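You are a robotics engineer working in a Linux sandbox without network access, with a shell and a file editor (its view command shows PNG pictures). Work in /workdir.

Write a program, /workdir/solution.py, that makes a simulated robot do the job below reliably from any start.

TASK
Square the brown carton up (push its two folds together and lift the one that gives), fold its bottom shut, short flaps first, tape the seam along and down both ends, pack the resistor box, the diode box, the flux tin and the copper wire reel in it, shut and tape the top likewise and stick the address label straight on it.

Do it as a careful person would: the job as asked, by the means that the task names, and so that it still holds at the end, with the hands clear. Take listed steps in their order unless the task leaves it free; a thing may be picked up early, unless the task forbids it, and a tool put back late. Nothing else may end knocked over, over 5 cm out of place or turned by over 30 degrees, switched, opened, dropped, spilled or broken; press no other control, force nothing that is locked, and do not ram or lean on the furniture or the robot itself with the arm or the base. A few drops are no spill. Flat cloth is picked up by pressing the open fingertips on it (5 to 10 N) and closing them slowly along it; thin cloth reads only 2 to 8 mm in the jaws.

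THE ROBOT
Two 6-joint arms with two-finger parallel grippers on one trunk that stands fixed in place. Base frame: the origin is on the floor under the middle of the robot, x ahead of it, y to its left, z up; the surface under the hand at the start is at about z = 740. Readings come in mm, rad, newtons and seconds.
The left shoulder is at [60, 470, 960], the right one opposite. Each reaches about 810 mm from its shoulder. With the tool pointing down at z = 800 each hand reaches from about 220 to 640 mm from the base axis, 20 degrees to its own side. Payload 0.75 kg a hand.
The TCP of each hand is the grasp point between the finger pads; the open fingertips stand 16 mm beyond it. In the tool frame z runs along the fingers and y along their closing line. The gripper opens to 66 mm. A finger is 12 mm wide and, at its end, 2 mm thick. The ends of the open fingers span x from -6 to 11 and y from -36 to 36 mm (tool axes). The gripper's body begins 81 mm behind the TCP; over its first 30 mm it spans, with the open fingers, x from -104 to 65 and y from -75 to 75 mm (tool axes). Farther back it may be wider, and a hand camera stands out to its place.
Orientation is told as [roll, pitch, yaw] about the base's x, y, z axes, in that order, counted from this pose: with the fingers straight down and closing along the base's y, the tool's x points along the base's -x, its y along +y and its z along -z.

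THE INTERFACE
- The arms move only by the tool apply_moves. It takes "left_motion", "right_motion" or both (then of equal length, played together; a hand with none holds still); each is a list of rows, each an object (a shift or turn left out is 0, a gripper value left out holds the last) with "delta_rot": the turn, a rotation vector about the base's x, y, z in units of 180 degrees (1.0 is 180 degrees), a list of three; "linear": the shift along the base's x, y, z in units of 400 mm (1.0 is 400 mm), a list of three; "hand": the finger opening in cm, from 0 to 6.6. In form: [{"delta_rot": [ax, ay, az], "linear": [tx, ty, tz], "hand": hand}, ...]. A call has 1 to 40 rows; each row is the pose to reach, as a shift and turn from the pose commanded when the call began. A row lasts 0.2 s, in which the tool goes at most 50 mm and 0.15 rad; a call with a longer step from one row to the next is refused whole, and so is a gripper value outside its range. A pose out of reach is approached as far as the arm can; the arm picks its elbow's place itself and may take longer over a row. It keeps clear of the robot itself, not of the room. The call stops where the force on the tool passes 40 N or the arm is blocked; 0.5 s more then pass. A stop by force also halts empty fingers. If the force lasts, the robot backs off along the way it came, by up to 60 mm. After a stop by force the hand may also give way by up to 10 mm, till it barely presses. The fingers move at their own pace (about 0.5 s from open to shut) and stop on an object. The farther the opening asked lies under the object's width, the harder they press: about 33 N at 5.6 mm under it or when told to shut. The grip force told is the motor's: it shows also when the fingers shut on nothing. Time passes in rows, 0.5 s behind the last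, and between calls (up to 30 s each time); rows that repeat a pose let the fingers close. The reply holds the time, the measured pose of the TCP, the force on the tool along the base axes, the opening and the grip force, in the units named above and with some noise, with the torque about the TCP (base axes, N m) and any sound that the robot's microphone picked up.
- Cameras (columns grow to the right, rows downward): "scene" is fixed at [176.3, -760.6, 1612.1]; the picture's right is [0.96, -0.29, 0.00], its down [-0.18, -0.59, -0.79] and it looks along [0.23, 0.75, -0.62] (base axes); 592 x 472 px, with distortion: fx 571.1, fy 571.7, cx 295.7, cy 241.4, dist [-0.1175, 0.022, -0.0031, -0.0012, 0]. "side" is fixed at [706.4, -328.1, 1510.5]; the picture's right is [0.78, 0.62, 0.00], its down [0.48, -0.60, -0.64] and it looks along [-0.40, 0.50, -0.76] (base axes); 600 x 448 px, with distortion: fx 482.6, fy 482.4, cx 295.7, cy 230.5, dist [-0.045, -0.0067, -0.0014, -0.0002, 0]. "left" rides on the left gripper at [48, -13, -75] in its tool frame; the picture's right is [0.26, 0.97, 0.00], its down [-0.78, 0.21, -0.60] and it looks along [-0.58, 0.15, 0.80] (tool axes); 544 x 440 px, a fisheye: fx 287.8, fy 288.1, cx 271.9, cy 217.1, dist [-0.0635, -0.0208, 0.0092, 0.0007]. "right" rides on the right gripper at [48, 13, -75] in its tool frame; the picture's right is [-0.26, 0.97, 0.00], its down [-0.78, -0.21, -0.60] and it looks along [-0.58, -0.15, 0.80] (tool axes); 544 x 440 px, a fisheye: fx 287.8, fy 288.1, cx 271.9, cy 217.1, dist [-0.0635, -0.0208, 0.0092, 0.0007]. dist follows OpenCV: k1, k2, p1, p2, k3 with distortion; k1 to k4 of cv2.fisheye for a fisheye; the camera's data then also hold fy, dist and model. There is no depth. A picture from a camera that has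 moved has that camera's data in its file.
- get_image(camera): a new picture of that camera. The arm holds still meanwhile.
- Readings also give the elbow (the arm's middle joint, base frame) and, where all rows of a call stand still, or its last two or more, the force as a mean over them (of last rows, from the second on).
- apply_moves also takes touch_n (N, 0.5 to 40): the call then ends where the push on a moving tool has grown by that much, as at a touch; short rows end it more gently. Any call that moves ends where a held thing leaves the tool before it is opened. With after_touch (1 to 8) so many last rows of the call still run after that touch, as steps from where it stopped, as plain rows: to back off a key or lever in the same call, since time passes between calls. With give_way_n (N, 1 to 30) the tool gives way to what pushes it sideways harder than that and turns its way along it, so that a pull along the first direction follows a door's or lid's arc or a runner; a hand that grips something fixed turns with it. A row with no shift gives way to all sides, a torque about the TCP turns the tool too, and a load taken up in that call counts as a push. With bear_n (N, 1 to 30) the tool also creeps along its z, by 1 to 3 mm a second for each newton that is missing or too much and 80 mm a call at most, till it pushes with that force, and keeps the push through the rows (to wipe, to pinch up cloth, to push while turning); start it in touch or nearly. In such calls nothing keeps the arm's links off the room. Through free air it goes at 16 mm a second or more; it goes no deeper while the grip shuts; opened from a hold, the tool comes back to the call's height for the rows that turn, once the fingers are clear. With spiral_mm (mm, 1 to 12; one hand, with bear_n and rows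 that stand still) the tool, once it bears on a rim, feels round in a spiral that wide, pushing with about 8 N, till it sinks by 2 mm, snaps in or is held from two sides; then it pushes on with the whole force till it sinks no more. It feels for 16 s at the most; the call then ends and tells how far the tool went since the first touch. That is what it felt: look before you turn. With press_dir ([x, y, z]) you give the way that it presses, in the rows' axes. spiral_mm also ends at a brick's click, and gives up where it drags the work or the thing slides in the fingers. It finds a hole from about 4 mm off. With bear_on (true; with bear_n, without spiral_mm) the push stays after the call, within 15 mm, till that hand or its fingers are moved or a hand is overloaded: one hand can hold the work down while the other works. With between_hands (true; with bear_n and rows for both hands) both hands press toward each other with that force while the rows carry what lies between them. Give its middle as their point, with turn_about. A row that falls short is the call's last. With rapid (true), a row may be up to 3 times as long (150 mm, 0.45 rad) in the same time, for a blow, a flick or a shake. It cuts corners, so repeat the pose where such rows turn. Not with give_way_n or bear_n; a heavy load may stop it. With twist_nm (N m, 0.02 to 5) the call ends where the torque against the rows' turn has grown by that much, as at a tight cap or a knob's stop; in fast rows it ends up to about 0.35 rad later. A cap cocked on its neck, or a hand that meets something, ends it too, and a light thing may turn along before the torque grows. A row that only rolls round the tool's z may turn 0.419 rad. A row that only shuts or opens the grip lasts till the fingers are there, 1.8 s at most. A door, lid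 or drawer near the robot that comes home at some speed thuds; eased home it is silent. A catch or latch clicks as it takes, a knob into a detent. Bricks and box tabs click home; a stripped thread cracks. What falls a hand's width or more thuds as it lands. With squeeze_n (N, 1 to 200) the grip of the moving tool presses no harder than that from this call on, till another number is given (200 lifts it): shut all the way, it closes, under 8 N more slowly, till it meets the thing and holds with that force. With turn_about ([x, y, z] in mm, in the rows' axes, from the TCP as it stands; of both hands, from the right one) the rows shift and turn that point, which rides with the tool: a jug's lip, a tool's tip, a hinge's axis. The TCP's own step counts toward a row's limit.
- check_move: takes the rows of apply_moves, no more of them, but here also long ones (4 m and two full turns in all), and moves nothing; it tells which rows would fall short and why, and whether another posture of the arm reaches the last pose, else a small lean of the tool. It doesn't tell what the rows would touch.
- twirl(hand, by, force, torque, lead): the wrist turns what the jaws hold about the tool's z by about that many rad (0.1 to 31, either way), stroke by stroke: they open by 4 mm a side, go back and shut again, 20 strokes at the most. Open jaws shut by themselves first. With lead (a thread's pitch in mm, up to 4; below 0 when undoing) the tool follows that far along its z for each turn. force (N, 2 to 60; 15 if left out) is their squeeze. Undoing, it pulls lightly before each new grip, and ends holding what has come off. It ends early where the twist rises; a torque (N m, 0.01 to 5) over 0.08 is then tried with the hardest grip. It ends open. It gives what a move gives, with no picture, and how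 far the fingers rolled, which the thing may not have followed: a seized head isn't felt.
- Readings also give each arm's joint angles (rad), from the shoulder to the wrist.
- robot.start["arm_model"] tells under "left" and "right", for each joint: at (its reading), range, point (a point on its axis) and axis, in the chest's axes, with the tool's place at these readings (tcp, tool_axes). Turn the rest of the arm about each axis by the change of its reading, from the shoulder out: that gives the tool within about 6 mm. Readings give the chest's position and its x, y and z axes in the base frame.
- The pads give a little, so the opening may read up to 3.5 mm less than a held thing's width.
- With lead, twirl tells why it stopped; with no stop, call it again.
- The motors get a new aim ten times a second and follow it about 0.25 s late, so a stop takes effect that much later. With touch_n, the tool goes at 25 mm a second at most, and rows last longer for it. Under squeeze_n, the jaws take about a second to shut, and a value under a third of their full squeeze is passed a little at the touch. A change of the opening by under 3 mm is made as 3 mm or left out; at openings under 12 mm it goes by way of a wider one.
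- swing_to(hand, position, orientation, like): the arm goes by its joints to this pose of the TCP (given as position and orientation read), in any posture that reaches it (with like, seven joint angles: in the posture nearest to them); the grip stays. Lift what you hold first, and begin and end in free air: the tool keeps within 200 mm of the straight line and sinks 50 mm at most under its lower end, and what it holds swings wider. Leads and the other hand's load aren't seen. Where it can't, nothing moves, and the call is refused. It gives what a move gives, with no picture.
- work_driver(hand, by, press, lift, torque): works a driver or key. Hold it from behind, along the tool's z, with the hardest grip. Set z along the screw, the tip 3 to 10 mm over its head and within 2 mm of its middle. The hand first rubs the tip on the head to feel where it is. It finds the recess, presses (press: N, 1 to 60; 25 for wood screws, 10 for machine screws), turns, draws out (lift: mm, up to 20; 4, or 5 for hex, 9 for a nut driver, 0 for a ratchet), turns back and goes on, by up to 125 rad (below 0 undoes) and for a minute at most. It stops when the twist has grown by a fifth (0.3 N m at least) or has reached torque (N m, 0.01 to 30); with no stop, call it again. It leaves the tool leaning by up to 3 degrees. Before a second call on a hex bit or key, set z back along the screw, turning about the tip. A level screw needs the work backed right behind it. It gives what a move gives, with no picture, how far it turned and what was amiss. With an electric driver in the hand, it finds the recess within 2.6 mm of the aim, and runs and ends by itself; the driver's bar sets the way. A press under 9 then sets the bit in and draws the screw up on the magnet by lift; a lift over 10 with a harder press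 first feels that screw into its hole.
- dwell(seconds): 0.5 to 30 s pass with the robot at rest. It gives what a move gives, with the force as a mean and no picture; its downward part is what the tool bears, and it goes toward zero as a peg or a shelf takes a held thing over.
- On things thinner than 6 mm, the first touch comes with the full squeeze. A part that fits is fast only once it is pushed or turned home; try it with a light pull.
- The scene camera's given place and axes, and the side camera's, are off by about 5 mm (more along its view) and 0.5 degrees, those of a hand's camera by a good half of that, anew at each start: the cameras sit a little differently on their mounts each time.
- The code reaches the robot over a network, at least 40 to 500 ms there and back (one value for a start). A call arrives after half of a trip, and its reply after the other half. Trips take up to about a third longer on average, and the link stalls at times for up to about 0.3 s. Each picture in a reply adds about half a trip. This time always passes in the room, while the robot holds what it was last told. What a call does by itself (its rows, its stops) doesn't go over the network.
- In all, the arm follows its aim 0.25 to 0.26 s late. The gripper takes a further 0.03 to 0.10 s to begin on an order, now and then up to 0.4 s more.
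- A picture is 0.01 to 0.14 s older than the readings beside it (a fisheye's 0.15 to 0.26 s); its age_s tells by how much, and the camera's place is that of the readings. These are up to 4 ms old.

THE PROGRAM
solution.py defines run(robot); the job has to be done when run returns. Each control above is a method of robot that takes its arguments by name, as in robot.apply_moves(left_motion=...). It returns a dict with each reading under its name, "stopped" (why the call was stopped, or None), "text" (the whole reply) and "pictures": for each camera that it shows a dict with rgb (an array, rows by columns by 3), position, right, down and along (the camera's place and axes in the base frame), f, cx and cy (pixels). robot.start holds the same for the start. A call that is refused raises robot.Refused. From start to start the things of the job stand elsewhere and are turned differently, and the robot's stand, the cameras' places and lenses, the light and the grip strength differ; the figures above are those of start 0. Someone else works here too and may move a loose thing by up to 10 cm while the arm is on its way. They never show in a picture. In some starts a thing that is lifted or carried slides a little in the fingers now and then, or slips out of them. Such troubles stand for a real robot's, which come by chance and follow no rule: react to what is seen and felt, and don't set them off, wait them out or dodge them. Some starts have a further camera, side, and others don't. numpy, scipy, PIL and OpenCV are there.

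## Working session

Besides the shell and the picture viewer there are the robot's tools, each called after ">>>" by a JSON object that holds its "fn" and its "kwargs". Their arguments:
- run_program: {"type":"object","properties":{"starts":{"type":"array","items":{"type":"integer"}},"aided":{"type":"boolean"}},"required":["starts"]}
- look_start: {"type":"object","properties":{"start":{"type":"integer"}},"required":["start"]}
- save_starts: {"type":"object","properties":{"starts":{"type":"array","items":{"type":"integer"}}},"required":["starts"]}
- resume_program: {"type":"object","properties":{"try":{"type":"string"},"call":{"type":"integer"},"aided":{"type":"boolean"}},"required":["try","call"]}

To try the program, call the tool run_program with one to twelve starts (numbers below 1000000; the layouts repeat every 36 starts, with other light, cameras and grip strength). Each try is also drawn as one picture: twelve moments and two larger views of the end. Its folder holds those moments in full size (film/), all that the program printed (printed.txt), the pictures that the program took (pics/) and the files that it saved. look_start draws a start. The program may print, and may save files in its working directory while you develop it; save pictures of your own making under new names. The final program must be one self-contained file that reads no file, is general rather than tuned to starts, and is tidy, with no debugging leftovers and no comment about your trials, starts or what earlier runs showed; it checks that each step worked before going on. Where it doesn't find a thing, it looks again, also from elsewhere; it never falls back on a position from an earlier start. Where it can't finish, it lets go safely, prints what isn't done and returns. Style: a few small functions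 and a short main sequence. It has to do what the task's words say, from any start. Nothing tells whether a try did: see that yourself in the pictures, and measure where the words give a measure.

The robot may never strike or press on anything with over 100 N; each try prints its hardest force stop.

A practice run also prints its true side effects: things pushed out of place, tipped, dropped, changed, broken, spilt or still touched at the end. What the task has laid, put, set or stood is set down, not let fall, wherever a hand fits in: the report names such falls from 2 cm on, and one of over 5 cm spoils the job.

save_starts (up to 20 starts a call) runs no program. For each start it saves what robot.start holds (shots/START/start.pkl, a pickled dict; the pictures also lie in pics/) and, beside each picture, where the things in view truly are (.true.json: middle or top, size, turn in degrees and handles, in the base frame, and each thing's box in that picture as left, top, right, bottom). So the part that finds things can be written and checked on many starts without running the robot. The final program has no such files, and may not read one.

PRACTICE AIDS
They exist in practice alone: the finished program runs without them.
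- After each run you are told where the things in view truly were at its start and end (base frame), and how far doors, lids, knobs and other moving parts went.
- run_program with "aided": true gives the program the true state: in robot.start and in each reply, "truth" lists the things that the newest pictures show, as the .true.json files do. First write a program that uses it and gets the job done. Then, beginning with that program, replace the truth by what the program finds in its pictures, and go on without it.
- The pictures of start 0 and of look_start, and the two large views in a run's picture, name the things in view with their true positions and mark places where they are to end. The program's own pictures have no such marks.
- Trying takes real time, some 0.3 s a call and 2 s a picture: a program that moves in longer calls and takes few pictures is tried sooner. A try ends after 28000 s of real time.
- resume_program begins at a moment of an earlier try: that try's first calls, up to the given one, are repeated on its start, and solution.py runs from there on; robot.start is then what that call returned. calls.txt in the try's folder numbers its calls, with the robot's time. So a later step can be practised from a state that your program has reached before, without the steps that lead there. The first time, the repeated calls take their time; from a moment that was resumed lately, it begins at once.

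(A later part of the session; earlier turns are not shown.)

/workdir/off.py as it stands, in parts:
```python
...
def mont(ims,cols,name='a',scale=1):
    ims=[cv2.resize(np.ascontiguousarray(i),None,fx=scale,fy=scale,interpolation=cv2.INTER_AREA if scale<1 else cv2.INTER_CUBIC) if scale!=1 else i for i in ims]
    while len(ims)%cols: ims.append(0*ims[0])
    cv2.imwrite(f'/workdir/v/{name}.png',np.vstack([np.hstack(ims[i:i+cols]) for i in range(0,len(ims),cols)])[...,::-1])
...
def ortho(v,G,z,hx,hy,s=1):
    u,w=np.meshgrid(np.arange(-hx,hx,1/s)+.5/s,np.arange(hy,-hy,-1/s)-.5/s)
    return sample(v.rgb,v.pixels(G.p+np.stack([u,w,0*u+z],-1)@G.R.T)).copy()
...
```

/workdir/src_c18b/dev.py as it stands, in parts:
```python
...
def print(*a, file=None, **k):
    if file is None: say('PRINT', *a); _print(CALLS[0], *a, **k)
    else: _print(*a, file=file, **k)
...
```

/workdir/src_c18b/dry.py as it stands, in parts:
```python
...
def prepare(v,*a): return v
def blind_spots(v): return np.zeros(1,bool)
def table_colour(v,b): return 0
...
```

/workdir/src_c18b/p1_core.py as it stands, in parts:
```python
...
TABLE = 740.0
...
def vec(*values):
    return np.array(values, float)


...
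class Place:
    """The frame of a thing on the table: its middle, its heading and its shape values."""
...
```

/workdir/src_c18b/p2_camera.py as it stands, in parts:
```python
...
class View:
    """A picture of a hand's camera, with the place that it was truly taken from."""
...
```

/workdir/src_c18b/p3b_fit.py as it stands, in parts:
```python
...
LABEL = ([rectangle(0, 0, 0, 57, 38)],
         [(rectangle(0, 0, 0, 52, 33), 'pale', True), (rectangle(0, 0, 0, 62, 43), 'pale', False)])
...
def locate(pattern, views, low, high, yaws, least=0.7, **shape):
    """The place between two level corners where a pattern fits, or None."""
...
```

```bash
cd /workdir; sed -n 1200,1335p solution.py; sed -n 1594,1790p solution.py
```

```text
        top = good.point(0, 0, good.shape['size'][2] / 2 - 2)
        hand, R = max(((hand, aim(label.yaw - 45 * SIDE[hand], 14)) for hand in HANDS),
                      key=lambda way: leeway(inverse(way[0], at(top, way[1]))))
        slide(g.arms[hand], at(top, R), at(top - 35 * label.R[:, 0], R), 6)
        g.survey = None
        find_good(g, name)


def straddle(arm, pose):
    """Lower the open fingers round a good. If one comes down on something, try a little to either side."""
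    aside = 0
    for _ in range(3):
        goal = pose[0] + aside * pose[1][:, 1], pose[1]
        arm.go(raised(goal, 35), exact=True)
        arm.go(goal, mm=12)
        if arm.error()[2] > -9:
            return arm.rig.settle(arm.hand)
        aside = -aside or np.copysign(6, -arm.error()[:3] @ pose[1][:, 1])
    raise Setback('a finger comes down on it')


def pick(g, arm, name):
    """Lift a good, after a last look from just above it."""
    least = min(0, best_grasp(arm.hand, g.known[name], obstacles(g, name))[0]) - 4
    for _ in range(3):
        before = g.known[name]
        room, heading, tilt = best_grasp(arm.hand, before, obstacles(g, name))
        require(room > least, 'it has been moved to where this hand cannot take it')
        g.travel({arm.hand: behind(grasp(before, heading, tilt))}, OPEN)
        good = find_good(g, name, arm)
        swung = (good.yaw - before.yaw + 90) % 180 - 90
        if norm(good.p - before.p) < 15 and abs(swung) < 12:
            break
    else:
        raise Setback('it does not stay in its place')
    pose, width = grasp(good, heading + swung, tilt), good.shape['size'][1]
    g.survey = None
    arm.go(raised(pose, 80), width=min(OPEN, width + 18))
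    straddle(arm, pose)
    arm.grip(0)
    require(abs(arm.width() - width) < 6, 'it is not in the fingers')
    g.taken = arm, pose
    arm.go(raised(pose, 110))


def set_down(arm, pose, above):
    arm.travel(raised(pose, above), mm=25)
    arm.go(raised(pose, 45), exact=True)
    arm.go(raised(pose, 1), mm=8, hold=1)
    arm.rig.taken = None
    arm.grip(min(OPEN, arm.width() + 11), hold=3)
    arm.go(raised(pose, 40), mm=10)
    arm.go(raised(pose, above))


def put_good_back(g):
    if g.taken:
        (arm, pose), g.taken = g.taken, None
        if arm.width() > 20:
            arm.rise(950)
            set_down(arm, pose, 110)


def flat_spot(g):
    """Where the flat carton is opened: as far left as the tape gun leaves room for a finger."""
    return Place((368, min(g.gun.p[1] - 280, 288), 745), 0)


def in_the_way(g, points):
    """Whether any point lies under the flat carton, the finger at its right fold or the standing carton."""
    x, y = (points - flat_spot(g).point(0, -185, 0))[:, :2].T
    corner = 46 + 0.3 * abs(points[:, 0] - 342)
    return np.any(((y > -12) | (abs(x) < 22) & (y > -62) | (points[:, 1] > corner)) & (x < 185))


def is_awkward(g, name):
    """Whether a good is in the way, or hard to take for the left hand, which is to pack it."""
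    good = g.known[name]
    return in_the_way(g, outline(good, 0)) or best_grasp(LEFT, good, fixtures(g))[0] < 0


def parking_spot(g, hands, good, toward, others):
    """A hand and the free spot nearest to a point where it can put a good and the left hand can take it."""
    spots = [Place(g.corner + (x, y, good.p[2]), yaw, **good.shape) for x in range(32, 360, 7)
             for y in range(32, 330, 7) for yaw in (-90, -60, -120, -30, 0, 30)]
    packing = g.carton.shape['closed']
    for spot in sorted(spots, key=lambda spot: norm(spot.p[:2] - toward) + abs(spot.yaw + 80) / 8):
        rim = np.vstack([outline(spot, 5), spot.p])
        balls = np.c_[rim, np.zeros(len(rim))]
        if ((rim > g.corner).all() and (packing or not in_the_way(g, rim)) and clearance(balls, others) > 3
                and clearance(balls, g.blocks) > 20
                and best_grasp(LEFT, spot, others if packing else fixtures(g))[0] > 5):
            for hand in hands:
                if best_grasp(hand, spot, others)[0] > 0:
                    return hand, spot
    return None, None


@step('move the {} out of the way')
def park(g, name, toward=None):
    """Returns False if there is no room for the good as yet."""
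    find_goods(g)
    draw_out(g, name)
    good, others = g.known[name], obstacles(g, name)
    room = {hand: min(best_grasp(hand, good, others)[0], 4) for hand in HANDS}
    hands = [hand for hand in HANDS if room[hand] > max(room.values()) - 2]
    hand, spot = parking_spot(g, hands, good, toward or (good.p[0], -150), others)
    if spot and (norm(spot.p - good.p) > 8 or is_awkward(g, name)):
        pick(g, g.arms[hand], name)
        set_down(g.arms[hand], grasp(spot, *best_grasp(hand, spot, others)[1:]), 110)
        require(norm(find_good(g, name).p - spot.p) < 15, 'it is not where it was put')
    return bool(spot)


@step('find the things')
def find_things(g):
    g.gun_home = find_gun(g)
    find_carton(g)
    find_label(g)
    g.corner = np.min([find_good(g, name).p for name in GOODS], axis=0) * (1, 1, 0) - (48, 50, 0)


def clear_table(g):
    """Park the goods that are in the way, and move the others closer together if they need the room."""
    find_things(g)
    for toward in ((480, -150), (480, -20), (280, -150), (480, -150)):
        for other in sorted(GOODS, key=lambda name: norm(g.known[name].p[:2] - toward)):
            if all([park(g, name) for name in GOODS if is_awkward(g, name)]):
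                return
            park(g, other, toward)
    raise Unfinished('make room for the carton')


# ---------------------------------------------------------------- squaring up

def drag(g, flat, goal):
# ---------------------------------------------------------------- moving the carton about

def on_wall(hand, box, roll, lean, inward):
    """Both fingertips on a long wall, their line rolled in it, the tool leaning up off its normal."""
    R = turn(Y, roll) @ aim(-90 * SIDE[hand], 90 - lean)
    return box.pose((0, SIDE[hand] * (79 - inward + 5.5 * sin(lean)), 0), R, vec(3.5, 0, 16))


def squeeze(g, box, force):
    g.left.push, g.right.push = -force * box.R[:, 1], force * box.R[:, 1]


def sidestep(box, y, yaw):
    """The carton moved square to its long walls till its middle is at y, and turned."""
    way = turn(Z, (box.yaw + yaw) / 2) @ Y
    return Place(box.p + way * (y - box.p[1]) / way[1], yaw, **box.shape)


def shove(g, box, goal):
    """Push the carton to the right by its left wall."""
    def pose(place, inward):
        return raised(on_wall(LEFT, place, 0, 50, inward), 10)

    g.travel({LEFT: raised(pose(box, -35), 90)}, OPEN)
    g.left.go(pose(box, -20), exact=True)
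    g.left.go(pose(box, 0), pose(goal, 0), mm=7, hold=1)
    g.left.go(pose(goal, -25), raised(pose(goal, -40), 90), mm=15)
    g.carton = goal


def steer(g, box, goal):
    """Lead the carton between both hands."""
    def station(place, inward, up=10):
        return raised({LEFT: on_wall(LEFT, place, 15, 50, inward),
                       RIGHT: on_wall(RIGHT, place, -place.yaw, 50, inward)}, up)

    g.travel(station(box, -35, 100), OPEN)
    g.go(station(box, -20), exact=True)
    squeeze(g, box, 3)
    g.go(station(box, 1), station(goal, 1), mm=6, rad=0.04, hold=1)
    squeeze(g, box, 0)
    g.go(station(goal, -25), station(goal, -45, 110), mm=15)
    g.carton = goal


def sweep(g, box, goal, wall, side):
    """Push the carton to one side by a wall at that y, reaching down from above."""
    def pose(place, back, z):
        R = aim(-90, -8 if side > 0 else 20)
        return place.pose((0, wall - side * back, z), R, vec(9 if side > 0 else -2, 0, 16))

    g.travel({LEFT: pose(box, 30, 150)}, OPEN)
    g.left.go(pose(box, 22, 70), exact=True)
    g.left.go(pose(box, 16, 28), pose(box, 0, 28), pose(goal, 0, 28), mm=9, hold=1)
    g.left.go(pose(goal, 22, 40), pose(goal, 30, 150), mm=15)
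    g.carton = goal


def nudge(g, box, way):
    """Push the carton along its length by an end wall."""
    end = -np.sign(way)

    def pose(out, z):
        return box.pose((end * (114 + out), 0, z), aim(90 + 90 * end, 15), vec(-2, 0, 16))

    g.travel({LEFT: pose(35, 140)}, OPEN)
    g.left.go(pose(20, 60), exact=True)
    g.left.go(pose(14, 15), pose(0, 15), pose(-abs(way), 15), mm=8, hold=1)
    g.left.go(pose(25 - abs(way), 30), pose(40 - abs(way), 140), mm=15)
    g.carton = box.shifted(way)


@step('set the carton straight', tries=4)
def line_up(g):
    box = find_carton(g)
    if box.p[1] > 215:
        shove(g, box, sidestep(box, 195, box.yaw))
        box = find_carton(g)
    ahead = sidestep(box, 186, 35).p[0] - 378
    if abs(ahead) > 11:
        nudge(g, box, -ahead * cos((box.yaw + 35) / 2))
        box = find_carton(g)
    if abs(box.p[1] - 186) > 10 or abs(box.yaw - 35) > 4:
        steer(g, box, sidestep(box, 186, 35))
        box = find_carton(g)
    require(abs(box.p[1] - 186) < 14 and abs(box.yaw - 35) < 6, 'it does not follow')


@step('tip the carton over')
def tip_over(g):
    """Pinch the carton by its long walls and roll it onto an end wall, its open top to the robot."""
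    box = find_carton(g)
    if box.shape['lie'] == 'on end':
        return
    if abs(box.yaw) > 6:
        steer(g, box, sidestep(box, 200, 0))
    box = find_carton(g).shifted(-20, 0, 14)
    keys = np.array([(*box.p, box.yaw, 0), (*box.p + 20 * Z, box.yaw, 0), (410, 200, 962, 0, 10),
                     (410, 200, 962, 0, 75), (410, 200, 910, 0, 90), (410, 200, 872, 0, 90)])

    def station(key, inward, up=0):
        return {hand: on_wall(hand, Place(key[:3] + up * Z, key[3]), key[4], 5 - key[4] / 18, inward)
                for hand in HANDS}

    g.travel(station(keys[0], -30))
    g.go(station(keys[0], -12), width={LEFT: OPEN, RIGHT: 0}, hold=2, exact=True)
    squeeze(g, box, 8)
    g.go(station(keys[0], 3), mm=4, hold=2)
    g.go(*[station(a + (b - a) * t, 3) for a, b in zip(keys, keys[1:]) for t in (1 / 3, 2 / 3, 1)],
         mm=8, rad=0.06, hold=1)
    squeeze(g, box, 0)
    g.carton = carton_at((396, 200, 854), 0, lie='on end', closed=True, shear=87)
    g.go(station(keys[-1], -15), mm=4)
    g.go(station(keys[-1], -60, 160))
    require(find_carton(g).shape['lie'] == 'on end', 'it has slipped back')


@step('stand the carton on its bottom')
def stand_on_bottom(g):
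    if find_carton(g).shape['lie'] == 'on end':
        stand_up(g, vec(-96, 0, 112), 10, carton_at((385, 182, 792.5), 32, closed=True, shear=92), 0)
        unclamp(g, g.left)
    require(find_carton(g).shape['lie'] == 'standing', 'it has slipped back')


# ---------------------------------------------------------------- packing

@step('open the long flaps wide')
def splay(g):
    box = find_carton(g)

    def station(angle, off):
        return {LEFT: on_flap(box, 'left', angle, -off, aim(0, -10), 56),
                RIGHT: on_flap(box, 'right', angle, -off, aim(5, 45), 56)}

    start = max(box.shape['left'], box.shape['right'])
    g.travel(raised(station(start, 28), 70), 0)
    g.go(raised(station(start, 28), 35), exact=True)
    g.go(station(start, 25), *[station(angle, 3) for angle in np.linspace(start, -100, 11)], mm=6, hold=10)
    g.go(station(-70, 8), station(-50, 8), raised(station(-40, 20), 70), mm=10)
    expect(g, left=-50, right=-50)
    box = find_carton(g)
    require(max(box.shape['left'], box.shape['right']) < -40, 'they spring back')


@step('move the open carton')
def haul(g, y, yaw):
    box = find_carton(g)
    side = np.sign(y - box.p[1])
    sweep(g, box, sidestep(box, y, yaw), 75 * side, side)
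    require(abs(find_carton(g).p[1] - y) < 15, 'it does not follow')


# Each good's place along the carton, out of the short flaps' sweep, and the long wall that it goes to.
SLOTS = dict(zip(GOODS, ((-34, -1), (34, -1), (-40, 1), (27, 1))))


def pack(g, name):
    (length, width, height), (x, side), box = GOODS[name], SLOTS[name], find_carton(g)
    pick(g, g.left, name)
    g.left.rise(955)
    tip = x, side * (76 - length / 2 + (length - width) / 3), 748 + height - 14 - box.p[2]
    set_down(g.left, box.pose(tip, turn(Y, -10 * np.sign(x)) @ aim(90 * side - 12 * (side > 0), 20)), 190)
    expect(g)


@step('pack the goods', tries=6)
def pack_goods(g):
    def room(name):
        return min(best_grasp(LEFT, g.known[name], obstacles(g, name))[0], 2)

    while unpacked(g):
        find_goods(g)
        name = max(g.known, key=room)
        if room(name) < 0:
            park(g, name, (390, 10))
        pack(g, name)


def pack_all(g):
    splay(g)
    haul(g, 285, 5)
    pack_goods(g)
    haul(g, 184, 30)


# ---------------------------------------------------------------- taping

def hold_down(g, box):
    """Press both long flaps shut with the right hand's open fingertips."""
    pose = box.pose((-20, 0, 55), aim(25, 45), vec(7, 0, 16))
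    g.travel({RIGHT: raised(pose, 80)}, 65)
    g.right.go(raised(pose, 55), exact=True)
    g.right.go(raised(pose, 2), mm=8)
    g.right.go(raised(pose, -3), push=(0, 0, -14), hold=3)
    g.holding.add(RIGHT)
    expect(g, left=90, right=90)
```

```bash
cd /workdir; cat off.py | head -80; cat mk.py; ls runs/122_start4007/pics | sed -n '1,400p' | grep png | tr '\n' ' '
```

```text
# offline helpers: from off import *
import sys,pickle,glob,time,numpy as np
np.set_printoptions(precision=1,suppress=True,linewidth=170)
for f in ('p1_core','p2_camera','p3_find','p3b_fit'): exec(compile(open(f'/workdir/src/{f}.py').read(),f,'exec'))
def log(run): return pickle.load(open(glob.glob(f'/workdir/runs/{run}/log.pkl')[0],'rb'))
def view(r):
    v=View(r['hand'],r['q'],r['picture']).correct(r['offsets'],r['mount']); v.rec=r; return v
def rich(x):
    if isinstance(x,tuple) and len(x)==4 and isinstance(x[0],str): return Place(x[1],x[2],**x[3])
    if isinstance(x,dict): return {k:rich(v) for k,v in x.items()}
    return x
def mont(ims,cols,name='a',scale=1):
    ims=[cv2.resize(np.ascontiguousarray(i),None,fx=scale,fy=scale,interpolation=cv2.INTER_AREA if scale<1 else cv2.INTER_CUBIC) if scale!=1 else i for i in ims]
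    while len(ims)%cols: ims.append(0*ims[0])
    cv2.imwrite(f'/workdir/v/{name}.png',np.vstack([np.hstack(ims[i:i+cols]) for i in range(0,len(ims),cols)])[...,::-1])
def line(im,v,a,b,col=(0,255,0),s=1):
    P=v.pixels(np.linspace(a,b,12)); cv2.polylines(im,[np.int32(((P+.5)*s-.5)*16)],False,col,1,cv2.LINE_AA,4)
def ortho(v,G,z,hx,hy,s=1):
    u,w=np.meshgrid(np.arange(-hx,hx,1/s)+.5/s,np.arange(hy,-hy,-1/s)-.5/s)
    return sample(v.rgb,v.pixels(G.p+np.stack([u,w,0*u+z],-1)@G.R.T)).copy()
import types,os
RUNS=[d.split('/')[-1] for d in sorted(glob.glob('/workdir/runs/0[89]*')+glob.glob('/workdir/runs/1*')) if os.path.exists(d+'/log.pkl') and open(d+'/dev.txt').read(400).count('STAGE 0') and d.split('/')[-1]>='085']
def blinds(L):
    B={}
    for h in HANDS:
        vs=[view(e['views'][0]) for e in L[:20] if e['views'][0]['hand']==h]; b=blind_spots(vs)
        B[h]=b,table_colour(vs,b)
    return B
def prep(e,B):
    vs=[view(r) for r in e['views']]
    for v in vs: prepare(v,*B[v.hand])
    g=types.SimpleNamespace(**rich(e.get('prior',{}))); return g,vs
def sh(x):
    if x is None: return 'None'
    if isinstance(x,tuple): return 'a%.0f %s'%(x[0],x[1])
    return '%s y%.0f '%(x.p.round().astype(int),x.yaw)+' '.join(k[0]+(v[:2] if isinstance(v,str) else '%d'%v) for k,v in x.shape.items() if k not in('size','closed','tilt'))
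def draw(im,v,pieces,col,s=1):
    for P in v.pixels(pieces): cv2.polylines(im,[np.int32(((P+.5)*s-.5)*16)],False,col,1,cv2.LINE_AA,4)
def drawbox(im,v,box,col,s=1):
    pl=carton_plates(box.shape); pc=in_sight(box.local(v.p),strokes(edges_of(pl)),pl); draw(im,v,box.p+pc@box.R.T,col,s)
def big(v,s): return cv2.resize(v.rgb,None,fx=s,fy=s,interpolation=cv2.INTER_CUBIC)
# python3 mk.py [final] [stop=K] [real=carton,good] [quit] [resume=RUN:STAGE] [x=extra.py]
import sys,re,pickle,zlib,base64,glob
o=dict(a.split('=') if '=' in a else (a,1) for a in sys.argv[1:])
P=['p1_core','p2_camera','p3_find','p3b_fit','p3c_look','p4_steps','p5_main']; rd=lambda f:open(f'/workdir/src/{f}.py').read()
s=''.join(map(rd,P))
if 'final' not in o:
    s=s.replace("    if score(way[None], 3).max() >","    QUALITY[:] = score(way[None], 3)[:, 0]\n    if score(way[None], 3).max() >").replace("        if merit(box, views, doubt=0.48)","        QUALITY[:] = [merit(box, views) / (merit(box, views) - merit(box, views, doubt=1))]\n        if merit(box, views, doubt=0.48)")+"\nQUALITY = []\n"
    res=''
    if 'resume' in o:
        SS=[]
        for one in o['resume'].split(','):
            run,st=one.split(':')
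            for d in sorted(glob.glob(f'/workdir/runs/{run}')):
                S=pickle.load(open(d+'/states.pkl','rb')).get(int(st))
                if S: SS.append(S); print('resume',d.split('/')[-1],'call',S['call'])
        res=base64.b64encode(zlib.compress(pickle.dumps(SS))).decode()
    names=[n for n in re.findall(r'^def (\w+)',rd('p4_steps')+rd('p3c_look'),re.M) if n not in('require','step','first_found','looks','survey','look')]
    real=o.get('real','all'); real='carton,good,label,gun,grip,tape,packed,stuck' if real=='all' else real
    s+=f"\nSTOP={o.get('stop',99)}; REAL={real.split(',')}; QUIT={o.get('quit',0)}; TRACE={o.get('trace',0)}; STEPNAMES={set(names)}\nRESUME='{res}'\n"+rd('dev')
    if 'x' in o: s+='\n'+rd(o['x'])
compile(s,'s','exec'); open('/workdir/solution.py','w').write(s)
000_left.png 000_right.png 000_scene.png 000_side.png 007_right.png 010_right.png 014_right.png 018_right.png 022_right.png 026_right.png 030_right.png 035_right.png 040_right.png 045_left.png 049_left.png 052_left.png 056_left.png 060_left.png 064_left.png 068_left.png 073_left.png 077_left.png 082_left.png 086_left.png 092_left.png 097_left.png 099_right.png 103_right.png 106_right.png 111_left.png 113_right.png 118_left.png 137_left.png 139_right.png 144_left.png 164_left.png 166_right.png 171_left.png 187_left.png 189_right.png 194_left.png 216_left.png 219_right.png 223_left.png 225_right.png 240_left.png 242_right.png 281_left.png 283_right.png 295_right.png 298_right.png 313_right.png 316_right.png 331_left.png 334_left.png 344_left.png 347_left.png 365_left.png 367_right.png 381_left.png 383_right.png 398_left.png 400_right.png 410_left.png 413_left.png 416_left.png 427_left.png 433_left.png 438_left.png 457_left.png 470_left.png 482_left.png 486_left.png 488_right.png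 493_left.png 495_right.png 507_left.png 509_right.png 523_left.png 525_right.png 545_left.png 547_right.png 558_left.png 560_right.png 571_left.png 573_right.png 576_left.png 580_left.png 603_left.png 605_right.png 608_left.png 612_left.png 614_right.png 618_left.png 638_left.png 640_right.png 643_left.png 647_left.png 649_right.png 653_left.png 675_left.png 677_right.png 680_left.png 684_left.png 686_right.png 690_left.png 710_left.png 712_right.png 715_left.png 725_left.png 727_right.png 739_left.png 741_right.png 755_left.png 757_right.png 777_left.png 779_right.png 789_left.png 791_right.png 802_left.png 804_right.png 815_left.png 818_left.png 821_left.png 835_left.png 839_left.png 845_left.png 865_left.png 877_left.png 887_left.png 892_left.png 894_right.png 898_left.png 900_right.png 903_right.png 929_left.png 931_right.png 934_right.png 937_right.png 959_left.png 961_right.png 964_right.png 967_right.png 991_left.png 993_right.png 996_right.png 999_right.png 
```

```bash
cd /workdir; python3 - <<'E'
from off import *
d='runs/122_start4007/pics/'
ims=[cv2.imread(d+n+'.png')[...,::-1] for n in ('103_right','804_right','894_right','900_right','903_right','999_right')]
mont(ims,3,scale=0.8)
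E
sed -n 860,895p runs/122_start4007/calls.txt | tr '\n' ';'
```

```text
860 1711.7 s apply_moves;861 1714.5 s apply_moves;862 1716.1 s apply_moves;863 1718.4 s swing_to;864 1720.7 s apply_moves;865 1723.0 s apply_moves;866 1724.1 s dwell;867 1724.2 s get_image;868 1725.5 s dwell;869 1725.6 s get_image;870 1728.8 s apply_moves;871 1730.0 s dwell;872 1730.1 s get_image;873 1731.9 s apply_moves;874 1733.0 s dwell;875 1733.2 s get_image;876 1735.7 s apply_moves;877 1738.7 s apply_moves;878 1741.6 s swing_to;879 1743.2 s apply_moves;880 1744.3 s apply_moves;881 1746.0 s apply_moves;882 1748.0 s apply_moves;883 1749.5 s apply_moves;884 1752.8 s apply_moves;885 1753.7 s swing_to;886 1754.5 s swing_to;887 1755.4 s swing_to;888 1756.2 s swing_to;889 1757.7 s apply_moves;890 1760.5 s apply_moves;891 1762.0 s apply_moves;892 1764.3 s swing_to;893 1766.6 s apply_moves;894 1768.9 s apply_moves;895 1770.1 s dwell;
```

View /workdir/v/a.png

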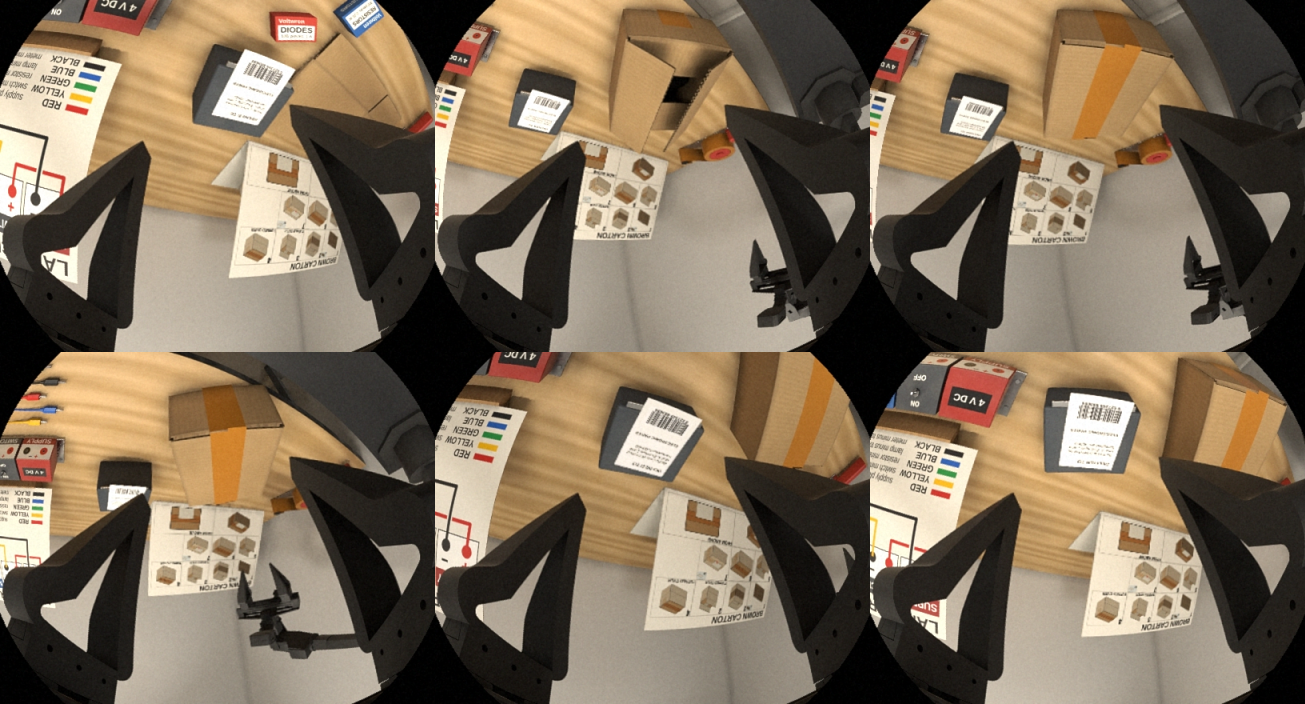

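```bash
cd /workdir; cat runs/122_start4007/pics/903_right.json | tr -d '\n ' | cut -c1-600; echo; sed -n 437,475p solution.py; sed -n 836,850p solution.py;  sed -n 815,825p solution.py
```

```text
{"position":[423.0,-68.9,1066.3],"right":[-0.477,0.8691,0.131],"down":[0.5634,0.1879,0.8045],"along":[0.6746,0.4576,-0.5793],"f":287.8,"cx":271.9,"cy":217.1,"fy":288.1,"dist":[-0.0635,-0.0208,0.0092,0.0007],"model":"fisheye","age_s":0.252}

# ---------------------------------------------------------------- the hand cameras

class View:
    """A picture of a hand's camera, with the place that it was truly taken from."""

    def __init__(self, hand, q, picture):
        self.hand, self.q, self.rgb = hand, q, picture['rgb']
        self.focal, self.centre = vec(picture['f'], picture['fy']), vec(picture['cx'], picture['cy'])
        self.lens = vec(*picture['dist'])
        axes = Rotation.from_matrix(np.transpose([picture[k] for k in ('right', 'down', 'along')]))
        p, R = forward(hand, q)
        self.on_tool = R.T @ (picture['position'] - p), R.T @ axes.as_matrix()

    def correct(self, offsets, mount):
        p, R = self.tool = forward(self.hand, self.q + offsets)
        self.p = p + R @ (self.on_tool[0] + mount[:3])
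        self.R = R @ cv2.Rodrigues(mount[3:])[0] @ self.on_tool[1]
        return self

    def pixels(self, points):
        c = (points - self.p) @ self.R
        out = np.hypot(c[..., 0], c[..., 1]) + 1e-9
        angle = np.minimum(np.arctan2(out, c[..., 2]), 1.4)
        bent = angle * np.polyval([*self.lens[::-1], 1], angle * angle)
        return c[..., :2] * (bent / out)[..., None] * self.focal + self.centre

    def rays(self, pixels):
        """Unit directions in the camera's axes."""
        flat = cv2.fisheye.undistortPoints(((pixels - self.centre) / self.focal)[None], np.eye(3), self.lens)[0]
        rays = np.c_[flat, np.ones(len(flat))]
        return rays / norm(rays)[:, None]


def photograph(arm):
    arm.rig.wait(0.5)
    arm.rig.call('get_image', camera=arm.hand)
    return View(arm.hand, arm.joints(), arm.rig.last['pictures'][arm.hand]).correct(arm.offsets, arm.mount)



def fit_packed(g, name, views):
    return locate_good(name, views, g.carton.p[:2] - (100, 70), g.carton.p[:2] + (100, 70), TABLE + 8)


def fit_label(g, views):
    return locate(LABEL, views, (450, -150, TABLE + 75), (680, 220), range(-30, 31, 10), 0.85)


def fit_stuck(g, views):
    top = g.carton.point(0, 0, 55)
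    return locate(LABEL, views, top - (80, 80, 0), top + (80, 80, 0), g.carton.yaw + np.arange(-30, 31, 10), 0.6)


def fit_gun(g, views):
def locate(pattern, views, low, high, yaws, least=0.7, **shape):
    """The place between two level corners where a pattern fits, or None."""
    score = pattern_score(pattern, views, lambda points, ways: placed(points, ways, low[2]))
    grid = np.mgrid[low[0]:high[0]:7, low[1]:high[1]:7, :1].reshape(3, -1).T
    ways = best_of(score, np.vstack([grid + (0, 0, yaw) for yaw in yaws]), 0, 1500)
    way = search(score, ways, vec(0.6, 0.6, np.ptp(yaws) ** 0.5 / 20), ROUNDS[1:])
    if score(way[None], 3).max() > least:
        return Place((*way[:2], low[2]), way[2], **shape)


def locate_good(name, views, low, high, floor):
```

```bash
cd /workdir; python3 - <<'E'
from off import *
import json
d='runs/122_start4007/pics/'
def load(n):
    j=json.load(open(d+n+'.json')); v=View.__new__(View); v.hand=n.split('_')[1]
    v.rgb=cv2.imread(d+n+'.png')[...,::-1].copy(); v.focal=vec(j['f'],j['fy']); v.centre=vec(j['cx'],j['cy']); v.lens=vec(*j['dist'])
    v.p=vec(*j['position']); v.R=np.transpose([j[k] for k in('right','down','along')]); v.tool=(v.p,v.R); return v
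cal=[load(n) for n in ('007_right','010_right','014_right','018_right','022_right','026_right','030_right','035_right','040_right')]
b=blind_spots(cal); t=table_colour(cal,b)
for n in ('103_right','106_right','283_right','459_right','560_right','649_right','712_right','804_right','894_right','903_right','934_right','937_right','967_right','999_right'):
    if not os.path.exists(d+n+'.png'): continue
    v=prepare(load(n),b,t)
    L=locate(LABEL,[v],(420,-150,TABLE+75),(680,220),range(-30,41,10),0.6)
    print(n,None if L is None else (L.p.round(),round(L.yaw)))
E
```

```text
103_right (array([538.,  39., 815.]), 6)
106_right (array([537.,  39., 815.]), 7)
283_right (array([517.,  25., 815.]), 8)
560_right (array([520.,  22., 815.]), 7)
649_right (array([549.,  37., 815.]), 2)
712_right (array([526.,  31., 815.]), 2)
804_right (array([532.,  26., 815.]), 1)
894_right (array([532.,  26., 815.]), 2)
903_right (array([552.,  43., 815.]), 2)
934_right (array([531.,  30., 815.]), 7)
937_right (array([528.,  31., 815.]), 7)
967_right (array([505.,  16., 815.]), 13)
999_right (array([479.,  -3., 815.]), 17)
```

```bash
cd /workdir; cp solution.py final_v2.py; cat > solution.py <<'E'
def run(robot):
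    s = robot.start
    print({k: s[k] for k in s if k.startswith('right')})
    for c in ('scene', 'side', 'right', 'left'):
        try: r = robot.get_image(camera=c)
        except robot.Refused as e: print(e); continue
        if c == 'right': print([t for t in r.get('truth', [])])
E
```

```text
(no output)
```

>>> {"fn": "resume_program", "kwargs": {"try": "122_start4007", "call": 883, "aided": true}}

```text
start 4007: the program ran to its end; ended at 1750 s after 4 calls; force stops 0; side effects: pc label feed is still touched; pc label is still touched; picture: runs/123_start4007/film.png
truly, at the start (base frame, mm): resistor box middle [330.0, 131.0, 755.0], turned -6.0 degrees; brown carton inside top [471.0, 393.0, 818.0], turned -90.0 degrees; diode box middle [440.0, 62.0, 754.0], turned 129.0 degrees; flux tin middle [408.0, -56.0, 753.0], turned -114.0 degrees; copper wire reel middle [310.0, -6.0, 756.0], turned -13.0 degrees; address label middle [550.0, 47.0, 815.0], turned -80.0 degrees; brown carton front bottom flap middle [426.0, 392.0, 742.0], turned to 0.0 degrees (shut 90.0, open 0.0); brown carton back bottom flap middle [427.0, 243.0, 751.0], turned to 0.0 degrees (shut 90.0, open 0.0); brown carton left bottom flap middle [430.0, 428.0, 748.0], turned to 0.0 degrees (shut 90.0, open 0.0); brown carton right bottom flap middle [432.0, 207.0, 744.0], turned to -0.0 degrees (shut 90.0, open 0.0); wiring chart middle [687.0, -340.0, 894.0], turned -90.0 degrees; brown carton back wall middle [516.0, 243.0, 751.0], turned to 178.0 degrees (shut 90.0, open 0.0); brown carton left wall middle [515.0, 428.0, 748.0], turned to 2.0 degrees (shut 90.0, open 0.0); brown carton right wall middle [516.0, 208.0, 744.0], turned to 2.0 degrees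 (shut 90.0, open 0.0); red tape gun middle [433.0, 597.0, 769.0], turned 1.0 degrees; brown carton left top flap middle [600.0, 429.0, 748.0], turned to 0.0 degrees (shut 90.0, open 0.0)
truly, at the end (base frame, mm): brown carton middle [422.0, 125.0, 792.0], turned -146.0 degrees; address label middle [541.0, 40.0, 815.0], turned -80.0 degrees; label feeder middle [552.0, 39.0, 777.0], turned -75.0 degrees; brown carton front top flap middle [400.0, 157.0, 843.0], turned to 90.5 degrees (shut 90.0, open 0.0); blue banana plug middle [391.0, -139.0, 746.0], turned 90.0 degrees; yellow banana plug middle [422.0, -173.0, 746.0], turned 90.0 degrees; brown carton right top flap middle [314.0, 147.0, 835.0], turned to 96.2 degrees (shut 90.0, open 0.0); brown carton left top flap middle [439.0, 227.0, 834.0], turned to 98.3 degrees (shut 90.0, open 0.0); black banana plug middle [329.0, -142.0, 746.0], turned 90.0 degrees; red banana plug middle [360.0, -177.0, 746.0], turned 90.0 degrees; brown carton right wall middle [283.0, 125.0, 792.0], turned to 87.4 degrees (shut 90.0, open 0.0); brown carton left wall middle [469.0, 249.0, 792.0], turned to 87.4 degrees (shut 90.0, open 0.0); brown carton back top flap middle [352.0, 217.0, 843.0], turned to 90.2 degrees (shut 90.0, open 0.0); green banana plug middle [298.0, -175.0, 746.0], turned 90.0 degrees; brown carton back wall middle [331.0, 249.0, 792.0], turned to 92.6 degrees (shut 90.0, open 0.0); wiring chart middle [687.0, -340.0, 894.0], turned -90.0 degrees
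truly, parts that move: brown carton front bottom flap turns from 90 (shut) to 0 (open) degrees: 0 at the start, -3.2 to 90.6 on the way, 90 at the end; brown carton back bottom flap turns from 90 (shut) to 0 (open) degrees: 0 at the start, -6.7 to 90.7 on the way, 90 at the end; brown carton left bottom flap turns from 90 (shut) to 0 (open) degrees: 0 at the start, 0 to 160.3 on the way, 89.7 at the end; brown carton right bottom flap turns from 90 (shut) to 0 (open) degrees: -0 at the start, -0 to 172 on the way, 89.7 at the end; brown carton back wall turns from 90 (shut) to 0 (open) degrees: 178 at the start, 45 to 178 on the way, 92.6 at the end; brown carton left wall turns from 90 (shut) to 0 (open) degrees: 2 at the start, 2 to 135 on the way, 87.4 at the end; brown carton right wall turns from 90 (shut) to 0 (open) degrees: 2 at the start, 2 to 135 on the way, 87.4 at the end; brown carton left top flap turns from 90 (shut) to 0 (open) degrees: 0 at the start, -5.1 to 163.7 on the way, 98.3 at the end
: [372.0, 146.0, 761.0], 'size': [84.0, 50.0, 30.0], 'yaw': -56.0, 'tilt': 6, 'foot_top_z': [744.0, 779.0]}, {'name': 'brown carton inside', 'top': [379.0, 189.0, 748.0], 'size': [208.0, 138.0], 'yaw': -146.0}, {'name': 'diode box', 'centre': [417.0, 167.0, 760.0], 'size': [66.0, 44.0, 28.0], 'yaw': 124.0, 'tilt': 6, 'foot_top_z': [743.0, 776.0]}, {'name': 'flux tin', 'centre': [326.0, 203.0, 759.0], 'size': [51.0, 51.0, 26.0], 'yaw': 52.0, 'tilt': 7, 'foot_top_z': [743.0, 776.0]}, {'name': 'copper wire reel', 'centre': [368.0, 235.0, 762.0], 'size': [52.0, 52.0, 32.0], 'yaw': 96.0, 'tilt': 5, 'foot_top_z': [743.0, 781.0]}, {'name': 'address label', 'centre': [541.0, 40.0, 815.0], 'size': [76.0, 114.0, 0.0], 'yaw': -80.0, 'tilt': 0, 'foot_top_z': [815.0, 816.0]}, {'name':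 'label feeder', 'centre': [552.0, 39.0, 777.0], 'size': [120.0, 118.0, 75.0], 'yaw': -75.0, 'tilt': 0, 'foot_top_z': [740.0, 815.0]}, {'name': 'brown carton front top flap', 'centre': [400.0, 157.0, 843.0], 'handles': [[384.0, 181.0, 842.0]], 'moves': 'turns', 'axis': [-0.83, -0.55, 0.0], 'pivot': [422.0, 125.0, 843.0], 'now': 90.5, 'shut_open': [90.0, 0.0]}, {'name': 'brown carton front bottom flap', 'centre': [400.0, 157.0, 742.0], 'handles': [[414.0, 201.0, 742.0]], 'moves': 'turns', 'axis': [0.83, 0.55, 0.0], 'pivot': [422.0, 125.0, 742.0], 'now': 90.0, 'shut_open': [90.0, 0.0]}, {'name': 'blue banana plug', 'centre': [391.0, -139.0, 746.0], 'size': [13.0, 13.0, 51.0], 'yaw': 90.0, 'tilt': 90, 'foot_top_z': [740.0, 753.0]}, {'name': 'yellow banana plug', 'centre': [422.0, -173.0, 746.0], 'size': [13.0, 13.0, 51.0], 'yaw': 90.0, 'tilt': 90, 'foot_top_z': [740.0, 753.0]}, {'name': 'brown carton right top flap', 'centre': [314.0, 147.0, 835.0], 'handles': [[338.0, 165.0, 832.0]], 'moves': 'turns', 'axis': [-0.59, 0.81, 0.0], 'pivot': [283.0, 125.0, 839.0], 'now': 96.2, 'shut_open': [90.0, 0.0]}, {'name': 'brown carton left top flap', 'centre': [439.0, 227.0, 834.0], 'handles': [[415.0, 209.0, 829.0]], 'moves': 'turns', 'axis': [0.59, -0.81, 0.0], 'pivot': [469.0, 249.0, 839.0], 'now': 98.3, 'shut_open': [90.0, 0.0]}, {'name': 'black banana plug', 'centre': [329.0, -142.0, 746.0], 'size': [13.0, 13.0, 51.0], 'yaw': 90.0, 'tilt': 90, 'foot_top_z': [740.0, 753.0]}, {'name': 'brown carton left bottom flap', 'centre': [439.0, 227.0, 745.0], 'handles': [[400.0, 228.0, 745.0]], 'moves': 'turns', 'axis': [-0.59, 0.81, 0.0], 'pivot': [469.0, 249.0, 746.0], 'now': 89.7, 'shut_open': [90.0, 0.0]}]
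```

```bash
cd /workdir; ls runs/123_start4007/pics | grep png | tail; head -c 900 runs/123_start4007/printed.txt; python3 - <<'E'
from off import *
d='runs/123_start4007/pics/'
fs=sorted(glob.glob(d+'*.png'))[-4:]
ims=[cv2.resize(cv2.imread(f)[...,::-1],(600,470)) for f in fs]
mont(ims,2)
E
```

```text
947_scene.png
948_side.png
949_right.png
950_left.png
{'right_position': [502.5, -4.5, 813.8], 'right_orientation': [-1.246, -0.23, 2.273], 'right_ft_force': [-4.8, -5.4, 2.8], 'right_mean force': [-4.85, -4.18, 2.57], 'right_wrist_torque': [-0.12, -0.32, -0.07], 'right_gripper_width': 5.5, 'right_finger_force': 32.5, 'right_joint angles': [0.824, 0.859, 0.0, 1.613, 0.082, -0.586, -1.382], 'right_elbow': [240.9, -275.1, 1111.1], "right joints allow a turn about the tool's z of": [4.363, -1.571]}
[{'name': 'brown carton', 'centre': [422.0, 125.0, 792.0], 'size': [220.0, 101.0, 4.0], 'yaw': -146.0, 'tilt': 90, 'foot_top_z': [742.0, 843.0]}, {'name': 'resistor box', 'centre': [372.0, 146.0, 761.0], 'size': [84.0, 50.0, 30.0], 'yaw': -56.0, 'tilt': 6, 'foot_top_z': [744.0, 779.0]}, {'name': 'brown carton inside', 'top': [379.0, 189.0, 748.0], 'size': [208.0, 138.0], 'yaw': -146.0}, {'name': 'diode box', 'centre': [417.0, 167.0, 760.0], 'size': 
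```

View /workdir/v/a.png

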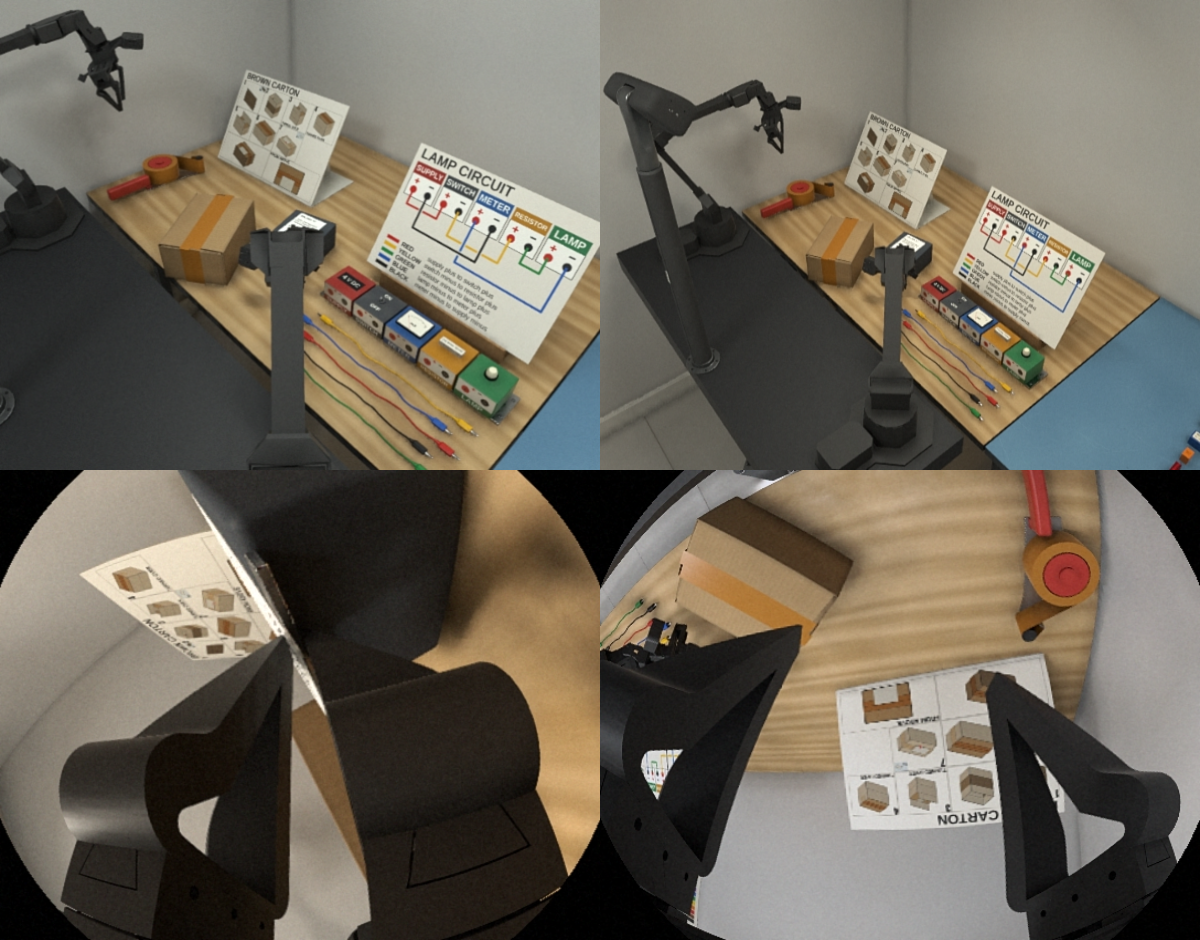

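```bash
cd /workdir; cat > q.py <<'E'
from off import *
import json
def loader(d):
    def load(n):
        j=json.load(open(d+n+'.json')); v=View.__new__(View); v.hand=n.split('_')[1]
        v.rgb=cv2.imread(d+n+'.png')[...,::-1].copy(); v.focal=vec(j['f'],j['fy']); v.centre=vec(j['cx'],j['cy']); v.lens=vec(*j['dist'])
        v.p=vec(*j['position']); v.R=np.transpose([j[k] for k in('right','down','along')]); v.tool=(v.p,v.R); return v
    return load
E
python3 - <<'E'
from q import *
d='runs/122_start4007/pics/'; load=loader(d)
G=Place((545,40,815),0)
ims=[]
for n in ('103_right','113_right','139_right','166_right','189_right','225_right','242_right','283_right','298_right','316_right','367_right','400_right','495_right','509_right','525_right','547_right','560_right','573_right','605_right','649_right','712_right','804_right','894_right','903_right'):
    im=ortho(load(n),G,0,110,100,1); cv2.putText(im,n[:3],(2,14),0,.5,(0,255,0),1); ims.append(im)
mont(ims,6)
E
```

```text
(no output)
```

View /workdir/v/a.png

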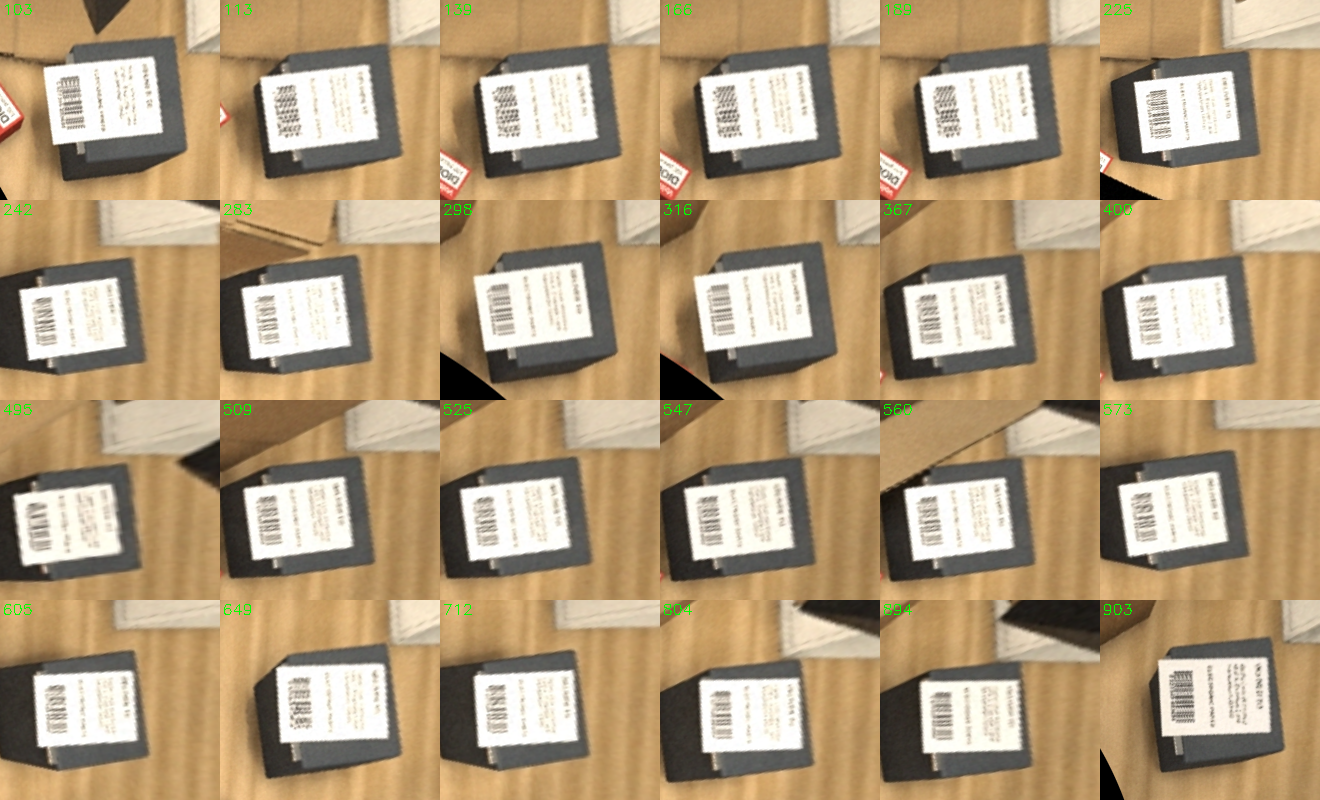

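```bash
cd /workdir; python3 - <<'E'
from q import *
d='runs/122_start4007/pics/'
ims=[cv2.imread(d+n+'.png')[...,::-1] for n in ('560_right','573_right','576_left','580_left','603_left','605_right')]
mont(ims,3,scale=0.8)
E
sed -n 545,582p runs/122_start4007/calls.txt | tr '\n' ';'
```

```text
545 1095.8 s apply_moves;546 1098.1 s apply_moves;547 1101.2 s apply_moves;548 1102.3 s dwell;549 1102.4 s get_image;550 1103.7 s dwell;551 1103.8 s get_image;552 1108.8 s apply_moves;553 1110.0 s dwell;554 1110.1 s get_image;555 1112.3 s apply_moves;556 1114.5 s apply_moves;557 1115.7 s dwell;558 1115.8 s get_image;559 1117.1 s dwell;560 1117.2 s get_image;561 1124.1 s apply_moves;562 1128.1 s apply_moves;563 1129.2 s dwell;564 1129.4 s get_image;565 1130.6 s apply_moves;566 1131.6 s apply_moves;567 1132.7 s apply_moves;568 1133.7 s apply_moves;569 1135.0 s apply_moves;570 1136.0 s apply_moves;571 1137.5 s apply_moves;572 1139.1 s apply_moves;573 1140.6 s apply_moves;574 1144.5 s apply_moves;575 1146.1 s apply_moves;576 1148.2 s apply_moves;577 1149.8 s apply_moves;578 1151.3 s apply_moves;579 1153.0 s apply_moves;580 1160.2 s apply_moves;581 1163.3 s apply_moves;582 1164.4 s dwell;
```

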